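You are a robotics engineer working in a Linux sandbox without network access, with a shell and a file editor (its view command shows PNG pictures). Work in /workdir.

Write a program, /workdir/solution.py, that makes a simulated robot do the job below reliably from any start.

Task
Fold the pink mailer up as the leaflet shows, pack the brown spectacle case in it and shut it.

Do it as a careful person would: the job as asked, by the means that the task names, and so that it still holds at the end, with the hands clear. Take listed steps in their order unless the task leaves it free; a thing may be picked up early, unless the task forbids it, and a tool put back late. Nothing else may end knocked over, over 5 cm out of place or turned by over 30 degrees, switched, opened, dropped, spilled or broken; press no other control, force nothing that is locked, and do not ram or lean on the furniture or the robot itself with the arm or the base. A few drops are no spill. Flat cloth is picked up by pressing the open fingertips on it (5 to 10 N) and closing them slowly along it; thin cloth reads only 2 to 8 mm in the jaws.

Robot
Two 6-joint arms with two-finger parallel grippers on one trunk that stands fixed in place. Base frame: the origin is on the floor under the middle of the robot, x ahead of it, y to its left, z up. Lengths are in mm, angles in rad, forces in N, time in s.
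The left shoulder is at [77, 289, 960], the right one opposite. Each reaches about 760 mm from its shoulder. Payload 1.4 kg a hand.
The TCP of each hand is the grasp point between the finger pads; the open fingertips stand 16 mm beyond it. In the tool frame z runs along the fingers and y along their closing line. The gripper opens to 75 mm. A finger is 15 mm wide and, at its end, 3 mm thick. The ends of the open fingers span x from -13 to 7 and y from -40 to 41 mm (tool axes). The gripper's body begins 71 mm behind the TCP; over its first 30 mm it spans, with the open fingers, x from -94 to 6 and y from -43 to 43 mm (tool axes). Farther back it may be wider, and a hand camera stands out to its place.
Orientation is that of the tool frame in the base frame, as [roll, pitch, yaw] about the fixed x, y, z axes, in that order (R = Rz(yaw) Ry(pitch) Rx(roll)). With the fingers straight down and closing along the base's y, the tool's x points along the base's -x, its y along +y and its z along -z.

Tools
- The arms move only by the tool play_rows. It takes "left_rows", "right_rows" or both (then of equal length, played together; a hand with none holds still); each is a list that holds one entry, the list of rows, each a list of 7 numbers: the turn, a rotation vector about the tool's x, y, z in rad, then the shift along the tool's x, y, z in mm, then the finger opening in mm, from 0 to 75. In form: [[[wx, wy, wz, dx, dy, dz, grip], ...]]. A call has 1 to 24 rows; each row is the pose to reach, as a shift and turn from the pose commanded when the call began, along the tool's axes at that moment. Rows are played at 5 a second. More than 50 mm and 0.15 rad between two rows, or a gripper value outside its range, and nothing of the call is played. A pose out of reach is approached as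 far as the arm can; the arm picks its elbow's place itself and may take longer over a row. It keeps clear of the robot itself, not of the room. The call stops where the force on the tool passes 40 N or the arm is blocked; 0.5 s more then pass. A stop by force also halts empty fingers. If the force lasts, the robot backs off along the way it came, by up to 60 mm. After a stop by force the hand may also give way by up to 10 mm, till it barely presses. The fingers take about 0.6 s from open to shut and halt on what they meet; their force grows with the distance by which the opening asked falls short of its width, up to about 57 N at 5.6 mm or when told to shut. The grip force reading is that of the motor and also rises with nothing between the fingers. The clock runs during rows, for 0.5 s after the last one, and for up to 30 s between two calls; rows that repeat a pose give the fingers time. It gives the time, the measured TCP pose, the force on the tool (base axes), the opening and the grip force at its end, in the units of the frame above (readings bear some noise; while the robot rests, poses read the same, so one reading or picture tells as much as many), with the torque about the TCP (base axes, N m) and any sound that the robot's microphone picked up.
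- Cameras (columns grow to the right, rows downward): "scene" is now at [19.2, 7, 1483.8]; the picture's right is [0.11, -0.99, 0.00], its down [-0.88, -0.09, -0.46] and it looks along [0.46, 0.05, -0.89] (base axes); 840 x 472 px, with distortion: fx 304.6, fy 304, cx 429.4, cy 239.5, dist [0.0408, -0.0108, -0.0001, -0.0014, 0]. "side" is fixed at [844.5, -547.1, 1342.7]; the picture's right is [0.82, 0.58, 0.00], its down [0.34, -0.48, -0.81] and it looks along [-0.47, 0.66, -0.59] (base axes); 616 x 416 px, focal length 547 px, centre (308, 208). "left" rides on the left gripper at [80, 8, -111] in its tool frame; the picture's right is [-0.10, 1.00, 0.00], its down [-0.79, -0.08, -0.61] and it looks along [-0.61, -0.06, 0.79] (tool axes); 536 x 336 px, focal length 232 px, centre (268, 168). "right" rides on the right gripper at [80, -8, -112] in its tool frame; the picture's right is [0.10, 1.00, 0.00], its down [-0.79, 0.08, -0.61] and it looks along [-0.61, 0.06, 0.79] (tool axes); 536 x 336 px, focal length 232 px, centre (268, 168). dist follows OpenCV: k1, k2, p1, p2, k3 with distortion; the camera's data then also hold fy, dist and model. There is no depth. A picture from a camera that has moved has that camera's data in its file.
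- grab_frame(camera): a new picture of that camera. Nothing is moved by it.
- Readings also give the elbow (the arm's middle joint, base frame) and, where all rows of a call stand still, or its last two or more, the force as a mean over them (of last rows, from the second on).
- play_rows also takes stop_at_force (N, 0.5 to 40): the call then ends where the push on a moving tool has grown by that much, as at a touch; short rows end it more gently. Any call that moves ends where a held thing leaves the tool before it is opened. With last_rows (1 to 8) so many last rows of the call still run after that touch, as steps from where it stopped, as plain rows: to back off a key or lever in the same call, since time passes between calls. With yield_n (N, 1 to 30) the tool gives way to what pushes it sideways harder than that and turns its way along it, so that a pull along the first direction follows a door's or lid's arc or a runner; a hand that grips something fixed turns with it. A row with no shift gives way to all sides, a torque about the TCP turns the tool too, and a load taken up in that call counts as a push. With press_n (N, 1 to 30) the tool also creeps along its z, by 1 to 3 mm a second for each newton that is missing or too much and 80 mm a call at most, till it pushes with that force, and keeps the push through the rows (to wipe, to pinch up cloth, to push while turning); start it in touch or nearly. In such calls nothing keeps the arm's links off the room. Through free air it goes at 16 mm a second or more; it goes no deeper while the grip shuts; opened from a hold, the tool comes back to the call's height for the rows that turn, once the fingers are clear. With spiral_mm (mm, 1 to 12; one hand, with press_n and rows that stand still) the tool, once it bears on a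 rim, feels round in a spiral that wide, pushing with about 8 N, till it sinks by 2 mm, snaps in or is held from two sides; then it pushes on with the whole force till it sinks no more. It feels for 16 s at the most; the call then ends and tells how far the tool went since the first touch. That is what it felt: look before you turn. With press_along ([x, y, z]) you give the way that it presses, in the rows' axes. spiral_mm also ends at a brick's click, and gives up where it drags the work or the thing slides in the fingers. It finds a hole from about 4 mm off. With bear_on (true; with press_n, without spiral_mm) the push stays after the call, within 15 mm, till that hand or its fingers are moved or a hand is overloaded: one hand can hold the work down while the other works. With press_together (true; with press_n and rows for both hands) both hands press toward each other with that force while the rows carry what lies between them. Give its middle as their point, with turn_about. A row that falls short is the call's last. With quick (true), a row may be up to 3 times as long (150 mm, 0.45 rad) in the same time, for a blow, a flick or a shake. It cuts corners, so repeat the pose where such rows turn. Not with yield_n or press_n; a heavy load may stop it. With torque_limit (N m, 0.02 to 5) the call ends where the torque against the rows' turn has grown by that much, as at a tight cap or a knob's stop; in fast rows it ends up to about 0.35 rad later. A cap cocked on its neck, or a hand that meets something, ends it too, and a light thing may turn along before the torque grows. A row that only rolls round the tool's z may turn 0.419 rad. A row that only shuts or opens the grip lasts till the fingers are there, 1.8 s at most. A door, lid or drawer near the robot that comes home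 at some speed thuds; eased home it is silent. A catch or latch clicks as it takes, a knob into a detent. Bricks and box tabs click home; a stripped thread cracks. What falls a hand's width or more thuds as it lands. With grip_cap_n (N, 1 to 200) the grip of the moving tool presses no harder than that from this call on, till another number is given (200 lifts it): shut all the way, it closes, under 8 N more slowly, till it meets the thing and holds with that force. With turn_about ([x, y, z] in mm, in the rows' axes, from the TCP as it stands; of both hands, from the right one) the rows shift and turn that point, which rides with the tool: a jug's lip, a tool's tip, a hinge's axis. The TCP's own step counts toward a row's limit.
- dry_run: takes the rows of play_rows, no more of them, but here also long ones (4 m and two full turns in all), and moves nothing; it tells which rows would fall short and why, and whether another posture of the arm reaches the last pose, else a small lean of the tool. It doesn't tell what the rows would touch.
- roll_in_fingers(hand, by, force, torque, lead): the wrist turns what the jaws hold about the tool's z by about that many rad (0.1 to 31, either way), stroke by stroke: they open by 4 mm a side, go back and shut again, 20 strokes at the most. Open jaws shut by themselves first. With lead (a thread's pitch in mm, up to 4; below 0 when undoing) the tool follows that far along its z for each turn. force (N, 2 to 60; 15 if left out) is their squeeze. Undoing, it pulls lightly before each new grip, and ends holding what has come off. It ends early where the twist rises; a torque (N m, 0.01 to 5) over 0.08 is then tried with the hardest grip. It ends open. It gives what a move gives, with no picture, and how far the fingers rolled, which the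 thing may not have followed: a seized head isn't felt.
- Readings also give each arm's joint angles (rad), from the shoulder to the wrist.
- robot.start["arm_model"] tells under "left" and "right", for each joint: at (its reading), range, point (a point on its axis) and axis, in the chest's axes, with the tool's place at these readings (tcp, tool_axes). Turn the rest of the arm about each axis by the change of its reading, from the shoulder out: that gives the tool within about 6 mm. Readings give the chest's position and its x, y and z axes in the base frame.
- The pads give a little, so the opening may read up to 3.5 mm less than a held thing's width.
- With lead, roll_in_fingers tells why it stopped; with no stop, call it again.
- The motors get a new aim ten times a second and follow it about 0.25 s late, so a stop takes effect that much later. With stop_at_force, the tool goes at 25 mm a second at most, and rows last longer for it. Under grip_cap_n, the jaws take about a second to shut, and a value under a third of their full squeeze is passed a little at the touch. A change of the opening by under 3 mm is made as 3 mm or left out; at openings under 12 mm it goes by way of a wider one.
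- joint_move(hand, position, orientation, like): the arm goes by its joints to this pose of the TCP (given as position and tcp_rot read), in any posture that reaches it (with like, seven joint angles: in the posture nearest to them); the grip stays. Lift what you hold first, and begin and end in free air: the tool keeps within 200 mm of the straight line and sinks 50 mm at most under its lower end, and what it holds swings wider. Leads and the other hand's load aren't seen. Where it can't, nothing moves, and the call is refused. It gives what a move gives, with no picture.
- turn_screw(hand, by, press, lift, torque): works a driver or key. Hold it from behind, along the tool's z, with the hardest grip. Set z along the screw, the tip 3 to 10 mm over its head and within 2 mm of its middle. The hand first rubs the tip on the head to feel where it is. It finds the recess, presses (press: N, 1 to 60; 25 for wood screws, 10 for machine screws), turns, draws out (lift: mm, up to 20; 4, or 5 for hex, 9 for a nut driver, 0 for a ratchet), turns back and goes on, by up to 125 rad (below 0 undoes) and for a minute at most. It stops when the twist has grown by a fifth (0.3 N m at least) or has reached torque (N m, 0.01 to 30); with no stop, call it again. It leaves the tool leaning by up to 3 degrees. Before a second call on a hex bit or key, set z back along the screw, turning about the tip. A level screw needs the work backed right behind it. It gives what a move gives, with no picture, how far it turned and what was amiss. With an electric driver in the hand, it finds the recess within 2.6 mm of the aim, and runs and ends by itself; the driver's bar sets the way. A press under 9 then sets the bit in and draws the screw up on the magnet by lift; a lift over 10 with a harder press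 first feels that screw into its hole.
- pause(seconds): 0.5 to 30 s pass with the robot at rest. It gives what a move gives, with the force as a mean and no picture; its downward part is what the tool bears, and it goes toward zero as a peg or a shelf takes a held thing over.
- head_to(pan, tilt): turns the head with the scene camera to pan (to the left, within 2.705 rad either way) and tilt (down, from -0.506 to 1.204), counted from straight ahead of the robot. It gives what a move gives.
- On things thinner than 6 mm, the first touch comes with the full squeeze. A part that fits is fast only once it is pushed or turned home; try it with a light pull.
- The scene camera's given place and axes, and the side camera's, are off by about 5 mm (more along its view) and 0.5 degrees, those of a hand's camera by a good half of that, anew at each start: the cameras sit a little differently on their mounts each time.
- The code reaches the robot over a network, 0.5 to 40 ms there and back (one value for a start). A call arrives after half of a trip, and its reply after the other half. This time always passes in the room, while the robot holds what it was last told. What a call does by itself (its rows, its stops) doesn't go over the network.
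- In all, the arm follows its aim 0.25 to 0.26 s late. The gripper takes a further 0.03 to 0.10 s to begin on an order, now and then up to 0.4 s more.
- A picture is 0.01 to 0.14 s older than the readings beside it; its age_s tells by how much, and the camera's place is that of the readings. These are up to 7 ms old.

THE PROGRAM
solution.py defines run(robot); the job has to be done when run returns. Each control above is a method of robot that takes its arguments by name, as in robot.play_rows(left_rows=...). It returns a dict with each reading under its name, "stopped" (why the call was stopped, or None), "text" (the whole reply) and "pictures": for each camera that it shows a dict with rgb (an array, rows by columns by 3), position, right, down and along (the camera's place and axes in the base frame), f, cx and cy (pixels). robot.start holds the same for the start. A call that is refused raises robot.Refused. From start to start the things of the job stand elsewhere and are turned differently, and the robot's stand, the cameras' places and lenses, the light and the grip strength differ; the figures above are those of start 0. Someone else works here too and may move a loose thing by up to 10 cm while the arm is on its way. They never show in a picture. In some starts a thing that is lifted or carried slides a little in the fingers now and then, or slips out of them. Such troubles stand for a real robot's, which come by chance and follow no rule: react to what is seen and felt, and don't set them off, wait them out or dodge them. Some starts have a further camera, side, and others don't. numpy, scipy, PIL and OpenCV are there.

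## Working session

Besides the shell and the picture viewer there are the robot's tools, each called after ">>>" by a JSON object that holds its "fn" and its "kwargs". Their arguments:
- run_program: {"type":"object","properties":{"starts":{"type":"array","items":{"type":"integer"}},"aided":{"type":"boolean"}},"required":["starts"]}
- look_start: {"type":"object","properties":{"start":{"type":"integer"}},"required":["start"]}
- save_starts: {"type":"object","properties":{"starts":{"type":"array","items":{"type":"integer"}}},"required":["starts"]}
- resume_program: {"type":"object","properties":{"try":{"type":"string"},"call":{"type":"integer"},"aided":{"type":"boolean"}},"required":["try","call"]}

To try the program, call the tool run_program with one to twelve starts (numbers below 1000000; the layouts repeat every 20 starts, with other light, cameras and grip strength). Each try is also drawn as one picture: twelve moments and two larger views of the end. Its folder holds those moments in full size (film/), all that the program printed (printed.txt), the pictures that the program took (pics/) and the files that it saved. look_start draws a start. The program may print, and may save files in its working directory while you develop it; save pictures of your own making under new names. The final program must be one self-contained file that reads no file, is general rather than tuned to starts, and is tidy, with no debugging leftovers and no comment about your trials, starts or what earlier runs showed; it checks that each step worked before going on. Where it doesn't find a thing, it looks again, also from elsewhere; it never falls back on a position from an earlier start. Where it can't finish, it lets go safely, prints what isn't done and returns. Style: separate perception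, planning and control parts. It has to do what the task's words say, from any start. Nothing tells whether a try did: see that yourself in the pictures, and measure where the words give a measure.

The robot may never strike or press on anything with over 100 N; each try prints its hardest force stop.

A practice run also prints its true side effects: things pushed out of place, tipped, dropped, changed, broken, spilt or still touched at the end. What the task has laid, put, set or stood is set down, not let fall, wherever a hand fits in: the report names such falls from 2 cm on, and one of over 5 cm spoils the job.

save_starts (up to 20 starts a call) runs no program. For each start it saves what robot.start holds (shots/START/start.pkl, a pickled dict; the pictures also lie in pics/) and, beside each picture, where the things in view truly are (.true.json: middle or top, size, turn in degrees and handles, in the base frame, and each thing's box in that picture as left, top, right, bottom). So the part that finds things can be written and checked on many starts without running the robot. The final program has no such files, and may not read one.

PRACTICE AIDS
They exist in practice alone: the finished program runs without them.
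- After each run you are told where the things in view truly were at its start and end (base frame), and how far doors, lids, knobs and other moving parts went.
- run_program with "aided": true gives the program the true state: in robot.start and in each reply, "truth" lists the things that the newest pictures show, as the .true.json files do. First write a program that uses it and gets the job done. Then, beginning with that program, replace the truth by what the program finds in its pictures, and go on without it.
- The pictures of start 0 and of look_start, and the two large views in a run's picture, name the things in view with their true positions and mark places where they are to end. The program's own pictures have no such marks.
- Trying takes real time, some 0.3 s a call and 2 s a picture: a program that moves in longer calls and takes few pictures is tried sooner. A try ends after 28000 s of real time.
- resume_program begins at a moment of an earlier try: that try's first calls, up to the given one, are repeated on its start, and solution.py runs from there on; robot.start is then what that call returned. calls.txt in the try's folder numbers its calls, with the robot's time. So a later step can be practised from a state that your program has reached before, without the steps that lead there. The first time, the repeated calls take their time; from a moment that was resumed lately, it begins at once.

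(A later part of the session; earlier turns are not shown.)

```bash
cd /workdir; ls; ls src; wc -l src/*.py; cat src/mk 2>/dev/null || cat mk
```

```text
__pycache__
dev
last
pics
runs
shots
solution.py
src
start0
chk.py
dbg.py
dbg_run.py
dry.py
lib.py
mk
p1_maths.py
p2_model.py
p3_arm.py
p4_vision.py
p5_control.py
p6_plan.py
p7_job.py
p8_steps.py
rs.sh
x_a.py
x_b.py
x_cal.py
   78 src/chk.py
   98 src/dbg.py
    4 src/dbg_run.py
   53 src/dry.py
    2 src/lib.py
   86 src/p1_maths.py
  126 src/p2_model.py
   91 src/p3_arm.py
  305 src/p4_vision.py
  196 src/p5_control.py
  353 src/p6_plan.py
  120 src/p7_job.py
  193 src/p8_steps.py
   18 src/x_a.py
   28 src/x_b.py
   24 src/x_cal.py
 1775 total
#!/bin/sh
cd /workdir/src; cat p[1-9]_*.py dbg.py dbg_run.py "$@" > ../solution.py; python3 -m py_compile ../solution.py
```

```bash
cd /workdir/src; cat p1_maths.py p2_model.py p3_arm.py
```

```text
"""Fold a roll-end mailer, pack a spectacle case in it and shut it, with two arms.

Lengths are in mm, forces in N; angles are in degrees, but for the joints (rad).
The mailer's frame has its origin on the table under the middle of the base,
x toward the mailer's right, y toward its lid and z up.
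"""
import re
from itertools import product

import cv2
import numpy as np
from scipy.ndimage import binary_fill_holes, distance_transform_edt, map_coordinates
from scipy.optimize import least_squares
from scipy.spatial.transform import Rotation

# ------------------------------------------------------------------ maths

X, Y, Z = np.eye(3)


def unit(v):
    v = np.asarray(v, float)
    return v / np.linalg.norm(v)


def cos(degrees):
    return np.cos(np.radians(degrees))


def sin(degrees):
    return np.sin(np.radians(degrees))


def rotation(vector):
    """The matrix of a rotation vector in rad."""
    return cv2.Rodrigues(np.asarray(vector, float))[0]


def turn(axis, degrees):
    return rotation(np.asarray(axis) * np.radians(degrees))


def rotation_vector(matrix):
    return Rotation.from_matrix(matrix).as_rotvec()


def pose(matrix, position):
    result = np.eye(4)
    result[:3, :3], result[:3, 3] = matrix, position
    return result


def inverse(frame):
    return pose(frame[:3, :3].T, -frame[:3, :3].T @ frame[:3, 3])


def apply(frame, points):
    return np.asarray(points, float) @ frame[:3, :3].T + frame[:3, 3]


def nudge(change):
    """The pose for a turn (three values in degrees) and a shift (three values)."""
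    return pose(rotation(np.radians(change[:3])), change[3:6])


def difference(a, b):
    """The nudge that leads from pose a to pose b."""
    step = inverse(a) @ b
    return np.r_[np.degrees(rotation_vector(step[:3, :3])), step[:3, 3]]


def between(a, b, share):
    return a @ nudge(difference(a, b) * share)


def bearing(vector):
    return np.degrees(np.arctan2(vector[1], vector[0]))


def heading(frame):
    return bearing(frame[:3, 0])


def wrap(degrees):
    return (degrees + 180) % 360 - 180


# ------------------------------------------------------------------ the mailer

TABLE_Z = 740.0
BOARD = 2.8


def on_table(x, y, yaw):
    return pose(turn(Z, yaw), [x, y, TABLE_Z])


def blank_panels():
    """name: (parent, a point on the crease, way out from the crease, outline), all flat."""
    def mirrored(half):
        return half + [(-x, y) for x, y in half[::-1]]

    notch = [(10 * sin(a), -108 + 10 * cos(a)) for a in (15, 40, 65, 90)]
    tuck = [(84, 217.5), (84, 242), (82, 251), (77, 257.5), (70, 261.5), (62, 262.5)]
    ear = [(95, 58.5), (146, 59), (149, 62), (149, 90), (137, 98), (124, 104), (95, 106.5)]
    wing = [(87.5, 110.5), (100, 115), (111, 124), (124, 142), (130.5, 159), (130.5, 196),
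            (87.5, 211)]
    panels = {
        "base": (None, 0 * X, 0 * X, mirrored([(98, -56.5), (98, 56.5)])),
        "front": ("base", -56.5 * Y, -Y, mirrored(notch + [(95, -108), (95, -56.5)])),
        "back": ("base", 56.5 * Y, Y, mirrored([(95, 56.5), (95, 107.5)])),
        "lid": ("back", 107.5 * Y, Y, mirrored([(87.5, 107.5), (87.5, 217.5)])),
        "tuck": ("lid", 217.5 * Y, Y, mirrored(tuck)),
    }
    for side, s in (("left", -1), ("right", 1)):
        def add(name, parent, x, outline, t=1):
            outline = [(s * a, t * b) for a, b in outline][::s * t]
            panels[f"{side} {name}"] = (parent, s * x * X, s * X, outline)

        add("outer", "base", 98, [(98, -56.5), (149.5, -56.5), (149.5, 56.5), (98, 56.5)])
        add("top", f"{side} outer", 149.5, [(149.5, -55), (156.5, -54), (156.5, 54), (149.5, 55)])
        add("inner", f"{side} top", 156.5,
            [(156.5, -54), (206.5, -51.5), (206.5, 51.5), (156.5, 54)])
        add("front ear", "front", 95, ear, -1)
        add("back ear", "back", 95, ear)
        add("wing", "lid", 87.5, wing)
    return panels


PANELS = blank_panels()
NAMES = list(PANELS)
CASE = np.array([150, 52, 32.0])
BLANK_REACH = 280


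def panel_poses(angles):
    """Takes each panel's flat coordinates (z from mid-board) into the mailer's frame."""
    poses = {"base": pose(np.eye(3), Z * BOARD / 2)}
    for name, (parent, crease, out, _) in PANELS.items():
        if parent:
            fold = turn((out[1], -out[0], 0), angles.get(name, 0))
            poses[name] = poses[parent] @ pose(fold, crease - fold @ crease)
    return np.array(list(poses.values()))


def crease_lines(poses):
    """A point on each panel's crease and the axis that it folds about, in the poses' frame."""
    points = np.array([apply(p, panel[1]) for p, panel in zip(poses, PANELS.values())])
    axes = np.array([p[:3, :3] @ np.cross(panel[2], Z) for p, panel in zip(poses, PANELS.values())])
    return points, axes


def carries(name, other):
    """Whether folding the first panel moves the other one."""
    return other is not None and (other == name or carries(name, PANELS[other][0]))


CARRIES = np.array([[carries(name, other) for other in NAMES] for name in NAMES])


def crease_moment(name, angle, rest):
    """About what it takes (N mm) to hold a crease at an angle; it keeps a set past 9 degrees."""
    stiffness = 1.2 if "ear" in name else 2.5 if " " in name else 5.5
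    return stiffness * (angle - max(rest, 0.545 * (angle - 9)))


def blank_map():
    """The flat blank at 2 px a mm, each panel drawn with its index, -1 around it."""
    labels = np.full((4 * BLANK_REACH,) * 2, -1, np.int32)
    for index, panel in enumerate(PANELS.values()):
        corners = np.round((np.array(panel[3]) + BLANK_REACH) * 2).astype(np.int32)
        cv2.fillPoly(labels, [corners], index)
    return labels


def blank_edges():
    """Points along every panel's outline: panel index, place and outward normal."""
    indices, points, normals = [], [], []
    for index, panel in enumerate(PANELS.values()):
        corners = np.c_[panel[3], np.zeros(len(panel[3]))]
        for a, b in zip(corners, np.roll(corners, -1, 0)):
            count = max(1, int(np.linalg.norm(b - a) / 4))
            for share in (np.arange(count) + 0.5) / count:
                indices.append(index)
                points.append(a + (b - a) * share)
                normals.append(unit(np.cross(b - a, Z)))
    return np.array(indices), np.array(points), np.array(normals)


BLANK_MAP = blank_map()
EDGE_PANEL, EDGE_POINT, EDGE_NORMAL = blank_edges()


def panel_at(points):
    """The panel index at flat coordinates, -1 off the blank."""
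    cells = np.clip(np.round((points[..., :2] + BLANK_REACH) * 2), 0, len(BLANK_MAP) - 1)
    cells = cells.astype(int)
    return BLANK_MAP[cells[..., 1], cells[..., 0]]


def first_hit(poses, eye, points):
    """For sight lines from the eye through the points: the first panel met, or -1."""
    nearest, hit = np.full(len(points), np.inf), np.full(len(points), -1)
    for index, frame in enumerate(poses):
        local = inverse(frame)
        start = apply(local, eye)
        way = apply(local, points) - start
        depth = (np.sign(start[2]) * BOARD / 2 - start[2]) / np.where(way[:, 2] == 0, 1e-9, way[:, 2])
        met = (depth > 0) & (depth < nearest) & (panel_at(start + way * depth[:, None]) == index)
        nearest[met], hit[met] = depth[met], index
    return hit


# ------------------------------------------------------------------ the arms' model

SIDES = {"left": 1, "right": -1}
OPEN = 75.0
TIP = np.array([2.0, 0, 16])
APEXES = np.array([[4.3, -40.2, 16], [4.3, 40.2, 16]])
STIFFNESS = np.array([80, 80, 80, 10, 10, 10.0])
BACKLASH = np.radians([0.14, 0.05, 0.03, 0.04, 0.07, 0.05])


class Arm:
    """Kinematics of one arm, with the errors that its own camera has shown."""
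    JOINTS = [0, 1, 3, 4, 5, 6]
    ERROR_SPREAD = np.array([0.8, 0.8, 0.8, 2, 2, 4, 0.3, 0.3, 0.3, 2, 2, 4])

    def __init__(self, start, side):
        model = start["arm_model"][side]
        chest = pose(np.array(start["chest axes"]).T, start["chest position"])
        self.side = side
        self.home = np.array(model["at"])[self.JOINTS]
        self.limits = np.array(model["range"])[self.JOINTS].T + [[0.05], [-0.05]]
        self.points = apply(chest, np.array(model["point"])[self.JOINTS])
        self.axes = [unit(chest[:3, :3] @ model["axis"][j]) for j in self.JOINTS]
        tool = Rotation.from_matrix(np.array(model["tool_axes"]).T).as_matrix()
        self.tool = chest @ pose(tool, model["tcp"])
        self.errors = np.zeros(len(self.ERROR_SPREAD))
        self.mount = inverse(read_pose(start, side)) @ camera_pose(start["pictures"][side])

    def chain(self, joints):
        """The tool's pose, and a point on each joint's axis with its direction."""
        frame, points, axes = np.eye(4), [], []
        for point, axis, angle in zip(self.points, self.axes, joints - self.home):
            points.append(apply(frame, point))
            axes.append(frame[:3, :3] @ axis)
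            step = rotation(axis * angle)
            frame = frame @ pose(step, point - step @ point)
        return frame @ self.tool, np.array(points), np.array(axes)

    def jacobian(self, joints):
        frame, points, axes = self.chain(joints)
        return frame, np.vstack([np.cross(axes, frame[:3, 3] - points).T, axes.T])

    def true_pose(self, joints):
        return self.chain(joints + np.radians(self.errors[:6]))[0]

    def true_mount(self):
        return self.mount @ nudge(self.errors[6:])

    def true_camera(self, joints):
        return self.true_pose(joints) @ self.true_mount()

    def solve(self, goal, joints, true=True):
        """The joint readings nearest to the given ones for a pose, and by how much they miss."""
        weights = np.array([1, 1, 1, 200, 200, 200.0])
        for _ in range(40):
            frame, jacobian = self.jacobian(joints + true * np.radians(self.errors[:6]))
            miss = weights * np.r_[goal[:3, 3] - frame[:3, 3],
                                   rotation_vector(goal[:3, :3] @ frame[:3, :3].T)]
            if np.linalg.norm(miss) < 0.05:
                break
            jacobian = jacobian * weights[:, None]
            step = np.linalg.solve(jacobian.T @ jacobian + 25 * np.eye(6), jacobian.T @ miss)
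            joints = np.clip(joints + step * min(1, 0.4 / np.abs(step).max()), *self.limits)
        return joints, np.linalg.norm(miss)

    def read_joints(self, reading):
        joints = np.array(reading[f"{self.side}_joint angles"])[self.JOINTS]
        return self.solve(read_pose(reading, self.side), joints, true=False)[0]


def read_pose(reading, side):
    return pose(Rotation.from_euler("xyz", reading[f"{side}_tcp_rot"]).as_matrix(),
                reading[f"{side}_position"])


def camera_pose(picture):
    axes = np.c_[picture["right"], picture["down"], picture["along"]]
    return pose(Rotation.from_matrix(axes).as_matrix(), picture["position"])


def finger_corners(side, opening):
    """The hull of one finger in the tool's frame; side is +1 or -1 along its y."""
    sections = ((16, -2, 2.5), (0, -15, 6), (-20, -33, 14), (-40, -59, 22), (-56, -92, 28))
    return np.array([(x, side * (opening / 2 + y), z)
                     for z, back, thick in sections for x in (back, 8) for y in (0, thick)])


PALM = np.array([(x, y, z) for x in (-100, 10) for y in (-45, 45) for z in (-56, -90)])
CAMERA_BODY = np.array([(x, y, z) for x in (55, 100) for y in (-30, 30) for z in (-84, -135)])
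```

```bash
cd /workdir/src; cat p5_control.py p7_job.py
```

```text
# ------------------------------------------------------------------ control


class Trouble(Exception):
    """A step of the job can't be done."""


NO_LOAD = np.zeros((2, 3))


class Way:
    """One stage of a hand's path: its pose, its opening, and the force that a point of it exerts.

    drive is the direction in which it has to push harder if that point lags behind.
    """

    def __init__(self, tool, opening=None, point=TIP, force=(0, 0, 0), drive=(0, 0, 0)):
        self.tool, self.opening, self.point = tool, opening, point
        self.force, self.drive = np.array(force, float), np.array(drive, float)

    def place(self):
        return apply(self.tool, self.point)

    def shifted(self, shift):
        return Way(pose(np.eye(3), shift) @ self.tool, self.opening, self.point)

    def raised(self, height):
        return self.shifted(Z * height)

    def backed(self, length):
        return self.shifted(-self.tool[:3, 2] * length)

    def pushing(self, more, drive=0):
        return Way(self.tool, self.opening, self.point, self.force + more, self.drive + drive)


def rows_between(a, b):
    change = difference(a, b)
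    return 1 + int(max(np.linalg.norm(change[3:]) / 45, np.linalg.norm(change[:3]) / 8))


def in_step(paths):
    """Both hands' lists as one list of pairs, the shorter one drawn out."""
    length = max(map(len, paths.values()))
    return [{side: path[max((k + 1) * len(path) // length - 1, 0)] for side, path in paths.items()}
            for k in range(length)]


class Hands:
    """Moves both soft arms, making up for their sag, their friction and the loads wanted."""
    FRICTION = np.radians([0.36, 0.72, 0.5, 0.36, 0.48, 0.36])
    SAG = np.radians([0, 0.05, -0.12, 0.03, -0.03, 0])

    def __init__(self, robot):
        self.robot, self.reading = robot, robot.start
        self.arms = {side: Arm(robot.start, side) for side in SIDES}
        self.commanded = {side: read_pose(robot.start, side) for side in SIDES}
        self.sense = {side: np.zeros(6) for side in SIDES}
        self.aim = {side: self.joints(side) for side in SIDES}
        self.goal = dict(self.aim)
        self.load = dict.fromkeys(SIDES, NO_LOAD)
        self.opening = dict.fromkeys(SIDES, OPEN)
        self.astray, self.unsure = set(), set()

    def joints(self, side):
        return self.arms[side].read_joints(self.reading) - BACKLASH * self.sense[side]

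    def tool(self, side):
        return self.arms[side].true_pose(self.joints(side))

    def width(self, side):
        return self.reading[f"{side}_grip_width"]

    def trace(self, side, frame, ways, step):
        """The joint angles, load and opening at even steps along straight stages."""
        arm, joints = self.arms[side], self.goal[side]
        last, stages = (arm.true_pose(joints), self.load[side], self.opening[side]), []
        for way in ways:
            tool, force = frame @ way.tool, frame[:3, :3] @ way.force
            load = np.array([force, np.cross(tool[:3, :3] @ way.point, force)])
            opening = last[2] if way.opening is None else way.opening
            change = difference(last[0], tool)
            count = 1 + int(max(np.linalg.norm(change[3:]) / step, np.linalg.norm(change[:3]) / 7,
                                np.linalg.norm(force - last[1][0]) / 4, abs(opening - last[2]) / 25))
            for share in np.arange(1, count + 1) / count:
                joints, miss = arm.solve(last[0] @ nudge(change * share), joints)
                if miss > 3:
                    raise Trouble(f"the {side} hand can't reach its place")
                stages.append((joints, last[1] + (load - last[1]) * share,
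                               last[2] + (opening - last[2]) * share))
            last = (tool, load, opening)
        return stages

    def follow(self, frame, paths, step=12, grip=None, **options):
        """Each hand named passes through its ways, which are given in the frame."""
        for side in self.astray & set(paths):
            self.set_anew(side)
        paths = {side: self.trace(side, frame, ways, step) for side, ways in paths.items()}
        if grip is not None:
            paths = {side: [(joints, load, grip) for joints, load, _ in stages]
                     for side, stages in paths.items()}
        self.play(paths, **options)

    def drive(self, frame, paths, step=6, most=14):
        """Follows the ways one by one, pushing harder or less hard by how far each hand lags."""
        extra = dict.fromkeys(paths, 0.0)
        for ways in zip(*paths.values()):
            ways = dict(zip(paths, ways))
            self.follow(frame, {side: [way.pushing(way.drive * extra[side])]
                                for side, way in ways.items()}, step)
            for side, way in ways.items():
                lag = (way.place() - apply(inverse(frame) @ self.tool(side), way.point)) @ way.drive
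                extra[side] = np.clip(extra[side] + 0.22 * lag, -way.force @ way.drive, most)
                self.on_step(side, frame, way, extra[side])

    def on_step(self, *a): pass

    def grip(self, side, opening, cap=200, rows=3):
        self.play({side: [(self.goal[side], self.load[side], opening)] * rows}, grip_cap_n=cap)

    def swing(self, **goals):
        """Each hand named goes by its joints to a (joint angles, opening), in free air."""
        paths = {}
        for side, (joints, opening) in goals.items():
            if side in self.astray | self.unsure:
                self.set_anew(side)
            count = 1 + int(np.abs((joints - self.goal[side]) * [2, 2, 2, 1, 1, 1]).max() / 0.12)
            paths[side] = [(self.goal[side] + (joints - self.goal[side]) * (k + 1) / count,
                            NO_LOAD, opening) for k in range(count)]
        self.play(paths)

    def set_anew(self, side):
        """After a move that fell short, gives the arm a known aim again: just above itself."""
        arm = self.arms[side]
        tool = pose(np.eye(3), Z * 10) @ read_pose(self.reading, side)
        self.reading = self.robot.joint_move(
            hand=side, position=tool[:3, 3].tolist(), like=self.reading[f"{side}_joint angles"],
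            orientation=Rotation.from_matrix(tool[:3, :3]).as_euler("xyz").tolist())
        self.commanded[side], self.sense[side], self.load[side] = tool, np.zeros(6), NO_LOAD
        self.aim[side] = self.goal[side] = arm.solve(tool, self.joints(side), true=False)[0]
        self.astray.discard(side)
        self.unsure.discard(side)

    def aims(self, side, stages):
        """What to ask of the joints so that they come to the stages' angles and loads."""
        arm, result = self.arms[side], []
        for joints, load, opening in stages:
            change = joints - self.goal[side]
            self.sense[side] = np.where(np.abs(change) > 0.001, np.sign(change), self.sense[side])
            lead = arm.jacobian(joints)[1].T @ load.ravel() / 1000 / STIFFNESS
            aim = np.clip(joints + lead + self.FRICTION * self.sense[side] + self.SAG, *arm.limits)
            count = rows_between(arm.chain(self.aim[side])[0], arm.chain(aim)[0])
            result += [(arm.chain(self.aim[side] + (aim - self.aim[side]) * (k + 1) / count)[0],
                        opening) for k in range(count)]
            self.aim[side], self.goal[side] = aim, joints
            self.load[side], self.opening[side] = load, opening
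        return result

    def row(self, side, tool, opening):
        step = difference(self.commanded[side], tool)
        return [*np.radians(step[:3]).tolist(), *step[3:].tolist(), float(opening)]

    def play(self, paths, **options):
        """Plays the stages, going on when a flap leaves the jaws and giving up at any other stop."""
        queue = in_step({side: self.aims(side, stages) for side, stages in paths.items()})
        while queue:
            batch = [step for step in queue[:24] if step.keys() == queue[0].keys()]
            rows = {f"{side}_rows": [[self.row(side, *step[side]) for step in batch]] for side in batch[0]}
            self.reading = self.robot.play_rows(**rows, **options)
            self.on_reply()
            stop = self.reading["stopped"]
            if stop and "left the tool" in stop:
                row = re.search(r"row (\d+)", stop)
                queue = queue[int(row[1]) - 1 if row else 0:]
                queue = self.taking_up(queue[0]) + queue[1:]
            elif stop or "out of reach" in self.reading["text"]:
                self.astray.update(SIDES)
                raise Trouble(stop or "a hand fell short of its place")
            else:
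                self.commanded.update({side: tool for side, (tool, _) in batch[-1].items()})
                queue = queue[len(batch):]

    def taking_up(self, step):
        """The steps by which both hands regain their aims, which a stop has set to their readings."""
        paths = {}
        for side in SIDES:
            now, held = read_pose(self.reading, side), self.arms[side].chain(self.aim[side])[0]
            tool, opening = step.get(side, (held, self.opening[side]))
            count = rows_between(now, tool)
            paths[side] = [(between(now, tool, (k + 1) / count), opening) for k in range(count)]
            self.commanded[side] = now
        self.unsure.update(SIDES)
        return in_step(paths)

    def on_reply(self): pass


# ------------------------------------------------------------------ hands and eyes together

ROOM = np.eye(4)
OTHER = {"left": "right", "right": "left"}
LOOKOUTS = {"left": 205, "right": -30}


class Bench:
    """The hands and cameras, with what is known about the mailer."""

    def __init__(self, robot):
        self.robot, self.hands = robot, Hands(robot)
        self.arms = self.hands.arms
        self.frame, self.angles, self.table = None, {}, None
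        self.watching, self.entries = set(), {}
        self.scene = camera_pose(robot.start["pictures"]["scene"])
        self.table_colour = dict.fromkeys(["scene", *SIDES])

    def rest(self, *sides):
        self.watching -= set(sides)
        self.hands.swing(**{side: (rest_joints(self.arms[side]), OPEN) for side in sides})

    def withdraw(self, *sides):
        """The hands go to where their cameras overlook the mailer."""
        target, yaw = apply(self.frame, [0, 20, 20]), heading(self.frame)
        self.hands.swing(**{side: (lookout_joints(self.arms[side], target, yaw + LOOKOUTS[side]), OPEN)
                            for side in sides})
        self.watching |= set(sides)

    def view(self, camera):
        """A new picture, with the hands masked out."""
        self.shot = self.robot.grab_frame(camera=camera)
        place = (self.scene if camera == "scene"
                 else self.arms[camera].true_camera(self.hands.joints(camera)))
        view = View(self.shot["pictures"][camera], place, self.table_colour[camera])
        self.table_colour[camera] = view.table_colour
        for side in SIDES:
            width = self.hands.width(side)
            for part in (finger_corners(1, width), finger_corners(-1, width), PALM, CAMERA_BODY):
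                if side != camera or part is not CAMERA_BODY:
                    view.hide(apply(self.hands.tool(side), part))
        return view

    def survey(self):
        """Finds the flat blank and learns the errors of the arms and cameras from views of it."""
        self.rest(*SIDES)
        scene = self.view("scene")
        frame = Fit([scene], find_blank(scene)[0], {}, [0.01, 0.01, 4, 10, 10, 0.01]).frame
        sightings = {side: [] for side in SIDES}
        for side, arm in self.arms.items():
            for joints in survey_joints(arm, frame):
                self.hands.swing(**{side: (joints, OPEN)})
                view = self.view(side)
                guess, _ = find_blank(view, heading(frame) + np.arange(-12, 13, 3))
                fit = Fit([view], guess, {}, [4, 4, 4, 15, 15, 15], reaches=(24, 16, 8, 4, 2.5))
                if fit.share > 0.75:
                    sightings[side].append(Sighting(self.hands.joints(side), view, fit))
            self.rest(side)
        self.frame, miss = calibrate(self.arms, sightings, frame)
        print('calibrated', [len(s) for s in sightings.values()], round(miss, 2))
        scene.slack = np.array([0.5, 0.5, 0.5, 6, 6, 8])
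        self.scene = scene.camera = Fit([scene], self.frame, {}, np.full(6, 0.01)).cameras[0]
        self.table = find_table(scene, self.frame)

    def look(self, shift=12):
        """Takes the hands off and finds the mailer and its angles anew."""
        self.withdraw(*SIDES)
        views = [self.view(camera) for camera in ("left", "right", "scene")]
        for view in views:
            view.slack = np.array([0.2, 0.2, 0.2, 1.5, 1.5, 1.5])
        self.views = views
        self.estimate(views, shift)

    def estimate(self, views, shift):
        fit = Fit(views, self.frame, self.angles, [0.01, 0.01, shift / 3, shift, shift, 0.01])
        self.frame = fit.frame
        return fit

    def approach(self, frame=None, **ways):
        """Each hand named goes by its joints to a way in free air."""
        if self.watching - set(ways):
            self.rest(*self.watching - set(ways))
        self.watching, goals = set(), {}
        for side, way in ways.items():
            arm = self.arms[side]
            joints, miss = arm.solve((self.frame if frame is None else frame) @ way.tool, arm.home)
            if miss > 3:
                raise Trouble(f"the {side} hand can't reach its place")
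            goals[side] = (joints, way.opening)
        self.hands.swing(**goals)

    def move(self, side, ways, **options):
        self.hands.follow(self.frame, {side: ways}, **options)

    def move_both(self, **paths):
        self.hands.follow(self.frame, paths)

    def drive(self, most=14, **paths):
        self.hands.drive(self.frame, paths, most=most)

    def hold(self, side, ways):
        self.approach(**{side: ways[0]})
        self.move(side, ways[1:])
        self.entries[side] = ways[:-1]

    def here(self, side, point=TIP):
        """The way that a hand has truly come to."""
        return Way(inverse(self.frame) @ self.hands.tool(side), self.hands.opening[side], point)

    def leave(self, side):
        """The hand stops pushing, lifts a little and goes out by the way that it came."""
        way = self.here(side)
        self.move(side, [way, way.raised(8), self.entries[side][0]])

    def rise(self, height, *sides):
        """The hands stop pushing and go straight up from where they are."""
        here = {side: Way(self.hands.tool(side)) for side in sides}
        self.hands.follow(ROOM, {side: [way, way.raised(height)] for side, way in here.items()})
```

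```bash
cd /workdir/src; cat p6_plan.py
```

```text
# ------------------------------------------------------------------ planning


def stance(camera, lean_x=0.0, lean_y=0.0):
    """A hand pointing down, its camera toward that bearing, its wrist leant toward x and y."""
    return rotation(np.radians([-lean_y, lean_x, 0])) @ turn(Z, camera) @ np.diag([1.0, -1, -1])


def at(matrix, place, point=TIP, opening=0.0, **push):
    """The way that brings a point of the hand to a place."""
    return Way(pose(matrix, np.asarray(place, float) - matrix @ point), opening, point, **push)


def pad(matrix, toward, opening=OPEN):
    """The inner edge of the fingertip that lies in that direction."""
    return TIP + Y * np.sign(matrix[:, 1] @ toward) * opening / 2


HAND_HULL = np.vstack([finger_corners(1, OPEN), finger_corners(-1, OPEN), PALM, CAMERA_BODY])
INWARD = unit([1, 1, 0])


def is_clear(arm, joints, floor, depth):
    """Whether hand and wrist are above a height, off the robot's body and not too far in."""
    tool, axles, _ = arm.chain(joints)
    points = np.vstack([apply(tool, HAND_HULL), axles[3:] - [40, 0, 40]])
    return (points[:, 2].min() > floor and (points @ INWARD).max() < depth
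            and not ((points[:, 0] < 215) & (points[:, 2] < 875)).any()
            and np.linalg.norm(points[:, :2], axis=1).min() > 190
            and (joints > arm.limits[0] + 0.05).all() and (joints < arm.limits[1] - 0.05).all())


def rest_joints(arm):
    s = SIDES[arm.side]
    return arm.solve(pose(stance(180 - 20 * s), [270, 370 * s, 980]), arm.home)[0]


def survey_joints(arm, frame, count=8):
    """Postures as unlike as may be, one after another, from which the hand sees the blank."""
    random, depth = np.random.default_rng(0), frame[:3, 3] @ INWARD + 200
    start, options = rest_joints(arm), []
    for _ in range(600):
        target = apply(frame, [random.uniform(-60, 60), random.uniform(-30, 70), 0])
        home = bearing(arm.points[1] - target)
        toward, lean = home + random.uniform(-120, 120), random.uniform(0, 45)
        matrix = stance(home + random.uniform(-100, 100), lean * cos(toward), lean * sin(toward))
        camera = pose(matrix, [0, 0, 0]) @ arm.mount
        place = target - camera[:3, 2] * random.uniform(250, 340) - camera[:3, 3]
        if camera[2, 2] < -0.6:
            joints, miss = arm.solve(pose(matrix, place), start)
            if miss < 1 and 0.5 < joints[2] < 2.7 and is_clear(arm, joints, TABLE_Z + 80, depth):
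                options.append(joints)
        if len(options) == 60:
            break
    chosen = [np.median(options, 0)]
    while len(chosen) <= count:
        chosen.append(max(options, key=lambda a: min(np.linalg.norm(a - b) for b in chosen)))
    route, left = [start], chosen[1:]
    while left:
        route.append(left.pop(np.argmin([np.linalg.norm(a - route[-1]) for a in left])))
    return route[1:]


def lookout_joints(arm, target, toward, distance=420):
    """The posture in which the hand's camera looks at the target from that bearing."""
    matrix = stance(toward)
    camera = pose(matrix, [0, 0, 0]) @ arm.mount
    for rise in np.arange(0, 41, 10):
        tilt = turn(np.cross(Z, matrix[:, 0]), rise)
        place = target - tilt @ (camera[:3, 2] * distance + camera[:3, 3])
        joints, miss = arm.solve(pose(tilt @ matrix, place), arm.home)
        if miss < 1 and joints[2] > 0.4:
            break
    return joints


def work_frame(table):
    """Where on the table the mailer is folded: between the arms, its lid away from them."""
    footing = [(98, -56, 0), (0, -108, 0), (200, 0, 0)]
    for y in range(-20, 200, 5):
        frame = on_table(425, y, -70)
        if least_margin(table, apply(frame, footing)) > 20:
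            return frame
    raise Trouble("there is no room on the table to fold the mailer")


def can_reach(arm, tools):
    joints = arm.home
    for tool in tools:
        joints, miss = arm.solve(tool, joints)
        if miss > 1 or joints[2] < 0.35:
            return False
    return True


def case_grasp(arm, case):
    """The most upright grasp across the case that the arm reaches, in the case's frame, or None."""
    end, flank = np.sign(apply(inverse(case), arm.points[1])[:2])
    options = product((0, 10, 20, 30), (0, 5, 10), (0, 10, 20))
    for lean, tilt, along in sorted(options, key=lambda o: np.sum(np.divide(o, [25, 7, 15]) ** 2)):
        matrix = turn(X, -flank * tilt) @ stance(90 - 90 * end, end * lean)
        way = at(matrix, [end * along, 0, 5 + 40 * sin(tilt)], opening=OPEN)
        if can_reach(arm, [case @ way.raised(60).tool, case @ way.tool]):
            return way
    return None


def pressing(arm, place, **push):
    """A shut hand on a place near the table, leaning toward its shoulder as far as it must."""
    home = arm.points[1] - place
    lean, toward = np.clip((np.linalg.norm(home[:2]) - 430) / 3.8, 0, 50), bearing(home)
    return at(stance(toward, lean * cos(toward), lean * sin(toward)), place, **push)


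def drag_tracks(arms, table, frame, goal):
    """For each hand, the track of a spot on the blank by which it's slid toward the goal."""
    spots = np.array(list(product(range(-190, 191, 20), range(-90, 251, 20), [BOARD])))
    rim = 18 * np.array([(cos(a), sin(a), 0) for a in range(0, 360, 45)])
    spots = spots[(panel_at(spots[:, None] + rim) >= 0).all(1)]
    for share in (1, 0.6, 0.3):
        tracks = np.stack([apply(between(frame, goal, part), spots)
                           for part in np.linspace(0, share, 9)], 1)
        usable = np.array([t[:, 0].min() > 315 and least_margin(table, t) > 25 for t in tracks])
        reach = [np.linalg.norm(tracks - arm.points[1], axis=2).max(1) for arm in arms.values()]
        strain = [np.where(usable & (r < 635), np.maximum(r, 520), np.inf) for r in reach]
        apart = tracks[:, None] - tracks[None]
        span = np.linalg.norm(apart[:, :, 0], axis=-1)
        cost = np.where((span > 200) & (apart[..., 1].min(-1) > 150),
                        strain[0][:, None] + strain[1] - span / 3, np.inf)
        if np.isfinite(cost.min()):
            return dict(zip(arms, tracks[list(np.unravel_index(cost.argmin(), cost.shape))]))
    raise Trouble("the blank is out of the hands' reach")


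def drag_ways(arm, track, press):
    """The ways of a hand that comes down on a spot, and of one that slides it along a track."""
    down, length = -Z * press, np.linalg.norm(track[-1] - track[0])
    drive = (track[-1] - track[0]) / max(length, 10)
    return ([pressing(arm, track[0] + Z * 50), pressing(arm, track[0] + Z * 4),
             pressing(arm, track[0], force=down)],
            [pressing(arm, place, force=down + 0.5 * press * drive, drive=drive)
             for place in [*track, track[-1]]])


def lift_landing(crease, out, width, camera, lean):
    """Open fingers astride a flap: one comes down just inside its crease, one beyond its edge.

    The wrist leans along the crease, toward the camera's side.
    """
    matrix = turn(np.cross(out, Z), -4.5) @ stance(camera, lean * cos(camera), lean * sin(camera))
    inset = min(20, OPEN - 3 - width)
    opening = min(width + inset + 5, OPEN)
    way = at(matrix, np.array([*crease, BOARD]) - out * inset, pad(matrix, -out, opening), opening)
    return [way.raised(80), way.raised(12), way.raised(4), way.pushing(-Z * 15)]


def lift_way(landed, out, tilt, press=21):
    """The hand pivots on the inner fingertip, so that the outer one takes the flap's edge up."""
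    return at(turn(np.cross(out, Z), tilt) @ landed.tool[:3, :3], landed.place(), landed.point,
              landed.opening, force=-Z * press)


def through(keys, step=16):
    """Rows of numbers filled in between, so that the first one changes by a step at most."""
    keys = np.array(keys, float)
    rows = [keys[0]]
    for a, b in zip(keys, keys[1:]):
        count = max(1, int(np.ceil(abs(b[0] - a[0]) / step)))
        rows += [a + (b - a) * (k + 1) / count for k in range(count)]
    return rows


def folding(rests, folds, panel, spot, matrix, point=TIP, opening=0.0, stay=0.0):
    """The way that holds creases at the given angles by pushing on a spot of a panel's outside.

    stay is a further force toward the crease, which keeps the finger on and the mailer down.
    """
    poses = panel_poses({**rests, **folds})
    frame, (creases, axes) = poses[NAMES.index(panel)], crease_lines(poses)
    place = apply(frame, [*spot, -BOARD / 2])
    levers = [np.cross(axes[j], place - creases[j]) for j in map(NAMES.index, folds)]
    moments = [crease_moment(name, angle, rests.get(name, 0)) for name, angle in folds.items()]
    force = np.linalg.lstsq(levers, moments, rcond=None)[0] - frame[:3, :3] @ PANELS[panel][2] * stay
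    return at(matrix, place, point, opening, force=force, drive=frame[:3, 2])


def rolling(rests, folds, panel, edge, matrix, opening, stay=0.0, depth=13, back=False):
    """A finger that takes a panel along by its edge and rolls over that onto its face.

    It reaches past the edge by the depth, and pushes with the pad of the outer finger
    or else with the back of the inner one.
    """
    out, frame = PANELS[panel][2], panel_poses({**rests, **folds})[NAMES.index(panel)]
    facing = Y * np.sign(matrix[:, 1] @ -out)
    tip = TIP + facing * (opening / 2 + 2.5 if back else -opening / 2)
    shank = tip + depth * (0.27 * back * facing - Z)
    if matrix @ (tip - shank) @ frame[:3, 2] > 0:
        return folding(rests, folds, panel, edge - out[:2] * depth, matrix, tip, opening, stay)
    askew = 1 - (matrix @ facing @ frame[:3, 2]) ** 2
    return folding(rests, folds, panel, edge, matrix, shank, opening, stay + 2.5 * askew ** 0.5)


def holding(place, force, *lean):
    """A shut hand that comes down on the base to keep it from sliding."""
    way = at(stance(*lean), [*place, BOARD])
    above = way.backed(90)
    return [above.shifted(-Y * max(above.place()[1] + 30, 0)), way.raised(14), way.raised(4),
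            way.pushing(-Z * force)]


def blend(angle, marks, *stances):
    """The stance that lies among those given as the angle does among their marks."""
    return stance(*(np.interp(angle, marks, values) for values in zip(*stances)))


def scoop_ways(rests, angles):
    """Open jaws reach over the lid's left rim, and the lower one takes it up."""
    def way(angle):
        matrix = blend(angle, [15, 88], (270, -62, -10), (235, -69, -20))
        return folding(rests, {"back": angle}, "back", (-82, 128), matrix, pad(matrix, -Z), OPEN)

    return [way(angle) for angle in angles]


def braced(hold, ways):
    """The ways of a holding hand that takes up the sideways push of the other one."""
    return [hold.pushing(-0.7 * way.force * [1, 1, 0]) for way in ways]


def back_wall_ways(rests, angles):
    def way(angle):
        matrix = blend(angle, [45, 100, 135, 160], (278, -55, -6), (268, -52, 14), (268, -46, 14), (268, -24, 8))
        spot = [np.interp(angle, [70, 120], ends) for ends in ([-77, -68], [126, 110])]
        return folding(rests, {"back": angle}, "back", spot, matrix,
                       stay=np.interp(angle, [100, 125, 135, 165], [0, 3.5, 4.8, 2.5]))

    return [way(angle) for angle in angles]


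def front_wall_ways(rests, angles):
    def way(angle):
        matrix = blend(angle, [60, 110], (23, 39, -25), (23, 39, -45))
        return rolling(rests, {"front": angle}, "front", np.array([62, -108.0]), matrix, 20, 1)

    return [way(angle) for angle in angles]


def shut_fingers():
    """Points along the four outer edges of the shut fingers."""
    corners = np.hstack([finger_corners(side, 0).reshape(-1, 4, 3)[:, 1::2] for side in (1, -1)])
    return np.vstack([np.linspace(a, b, 6).reshape(-1, 3) for a, b in zip(corners[:3], corners[1:])])


SHUT_FINGERS = shut_fingers()


def nudging(rests, folds, panel, spot, matrix):
    """Shut fingers, their tip at a spot, push on a panel's outside with whichever part leads."""
    index = NAMES.index(panel)
    axes = panel_poses({**rests, **folds})[index, :3, :3]
    flat = (SHUT_FINGERS - TIP) @ matrix.T @ axes + [*spot, 0]
    lead = np.where(panel_at(flat) == index, flat[:, 2], -np.inf).argmax()
    return folding(rests, folds, panel, flat[lead, :2], matrix, SHUT_FINGERS[lead])


def ear_way(rests, ear, angle, matrix):
    spot = [np.interp(angle, [70, 130], ends) for ends in ([138, 135], [69, 76])]
    return nudging(rests, {ear: angle}, ear, np.sign(PANELS[ear][3][0]) * spot, matrix)


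EAR_STANCES = {"left back ear": ((248, -46, -5), (273, -39, -23), (276, -8, -38)),
               "left front ear": ((318, -30, -6), (268, -38, -13), (210, -40, -3)),
               "right back ear": ((224, 35, -23), (228, 42, -22), (236, 12, -40)),
               "right front ear": ((232, 31, -12), (275, 40, -14), (305, 47, -3))}
EAR_HOLDS = {"right": ((78, 0), 14, -5, 36, -4), "left": ((-65, -3), 14, 186, -20, 0)}


def ear_ways(rests, ear, angles):
    return [ear_way(rests, ear, angle, blend(angle, [20, 70, 158], *EAR_STANCES[ear])) for angle in angles]


WALL_HOLDS = {"left": ((-64, -6), 17, 270, 0, -23), "right": ((58, -12), 17, 268, 0, -24)}


def astride(side, out, height, opening, lean, tilt=30):
    """Jaws astride a side flap, placed by the tip of the outer finger and leaning outward."""
    s = -SIDES[side]
    matrix = turn(Y, lean * s) @ stance(270, 0, -tilt)
    return at(matrix, [out * s, 0, height], pad(matrix, X * s, opening), opening)


def on_outer_wall(angle, radius):
    """How far out and how high a place on a side wall's outer face lies."""
    return (98 + radius * cos(angle) + BOARD / 2 * sin(angle),
            BOARD / 2 + radius * sin(angle) - BOARD / 2 * cos(angle))


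def sheathe_ways(side):
    """Open jaws slide over the lifted side flap as far as its top crease, raising it a little."""
    s, ways = -SIDES[side], []
    for push, *row in ((0, 220, 7, 36, 42, 5), (1, 196, 7, 36, 42, 5), (3, 172, 6, 34, 42, 8),
                       (2, 162, 11, 30, 40, 14), (3, 153, 19, 27, 35, 21), (3, 144, 25, 24, 30, 27),
                       (3, 139, 27, 21, 27), (2, 139, 27, 13, 27), (2, 139, 27, 5, 27)):
        deeper, lift = turn(Y, row[3] * s) @ -Z, turn(Y, row[3] * s) @ X * -s
        ways.append(astride(side, *row).pushing(push * (deeper + 0.7 * lift), deeper))
    return ways


def crease_ways(side):
    """The shut jaws keep the flap straight while they lay the outer wall down and take it up again."""
    ways = []
    for angle, lean, push in ((26, 14, -2), (17, 2, -3), (8, -9, -4), (3, -18, -6), (15, -14, 0),
                              (35, -12, 1), (55, -14, 2), (76, -20, 2), (58, -10, 0), (38, 4, 0)):
        way = astride(side, *np.add(on_outer_wall(angle, 50), [1, 1]), 3, lean)
        ways.append(way.pushing(turn(Y, angle * SIDES[side]) @ Z * push))
    return ways


def stand_ways(side, angles):
    """With the flap between the wide open jaws, the outer finger stands the outer wall up."""
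    inward = [turn(Y, angle * SIDES[side]) @ Z for angle in angles]
    return [astride(side, *on_outer_wall(angle, 43), OPEN, 45, np.interp(angle, [30, 75], [18, 30]))
            .pushing(2 * way, way) for angle, way in zip(angles, inward)]


def roll_over_ways(side):
    """The outer finger backs the outer wall while the inner one takes the inner wall down."""
    return [astride(side, 100, height, opening, lean).pushing(-Z * press + X * SIDES[side], -Z)
            for height, opening, lean, press in ((47, 56, 46, 0), (46, 42, 36, 1), (44, 39, 20, 1), (38, 36, 10, 2),
                                                 (30, 29, 4, 3), (24, 21, 0, 3))]


def pinning(rests, side, press=19):
    """The flat sides of both fingers come down on a side's two ears, which draws their walls upright."""
    s, ways = -SIDES[side], []
    matrix = stance(90 - 90 * s, 52 * s)
    for share in (0, 0.4, 0.8, 1.2):
        poses = panel_poses({**rests, **{wall: rests[wall] + (90 - rests[wall]) * share
                                         for wall in ("front", "back")}})
        front, back = (apply(poses[NAMES.index(f"{side} {wall} ear")], [132 * s, 100 * t, 0])
                       for wall, t in (("front", -1), ("back", 1)))
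        ways.append(at(matrix, (front + back) / 2 - X * s * 4 * share, np.array([8, 0, 2.0]),
                       min(back[1] - front[1] - 11, OPEN),
                       force=-Z * press * (0.4 + 0.5 * share), drive=-Z))
    return [ways[0].shifted([40 * s, 0, 80]), ways[0].raised(20), ways[0].raised(3), *ways]


def ear_clamp_ways(side):
    """Jaws that come down astride both ears of a side, and their way on down to the base."""
    s, matrix = -SIDES[side], stance(270, 0, -25)
    return [at(matrix, [x * s, 2, z], opening=opening, force=-Z * press) for x, z, opening, press in
            ((104, 120, 40, 0), (104, 70, 40, 0), (103, 25, 40, 0), (97, 25, 16, 0), (96, BOARD, 0, 18))]
```

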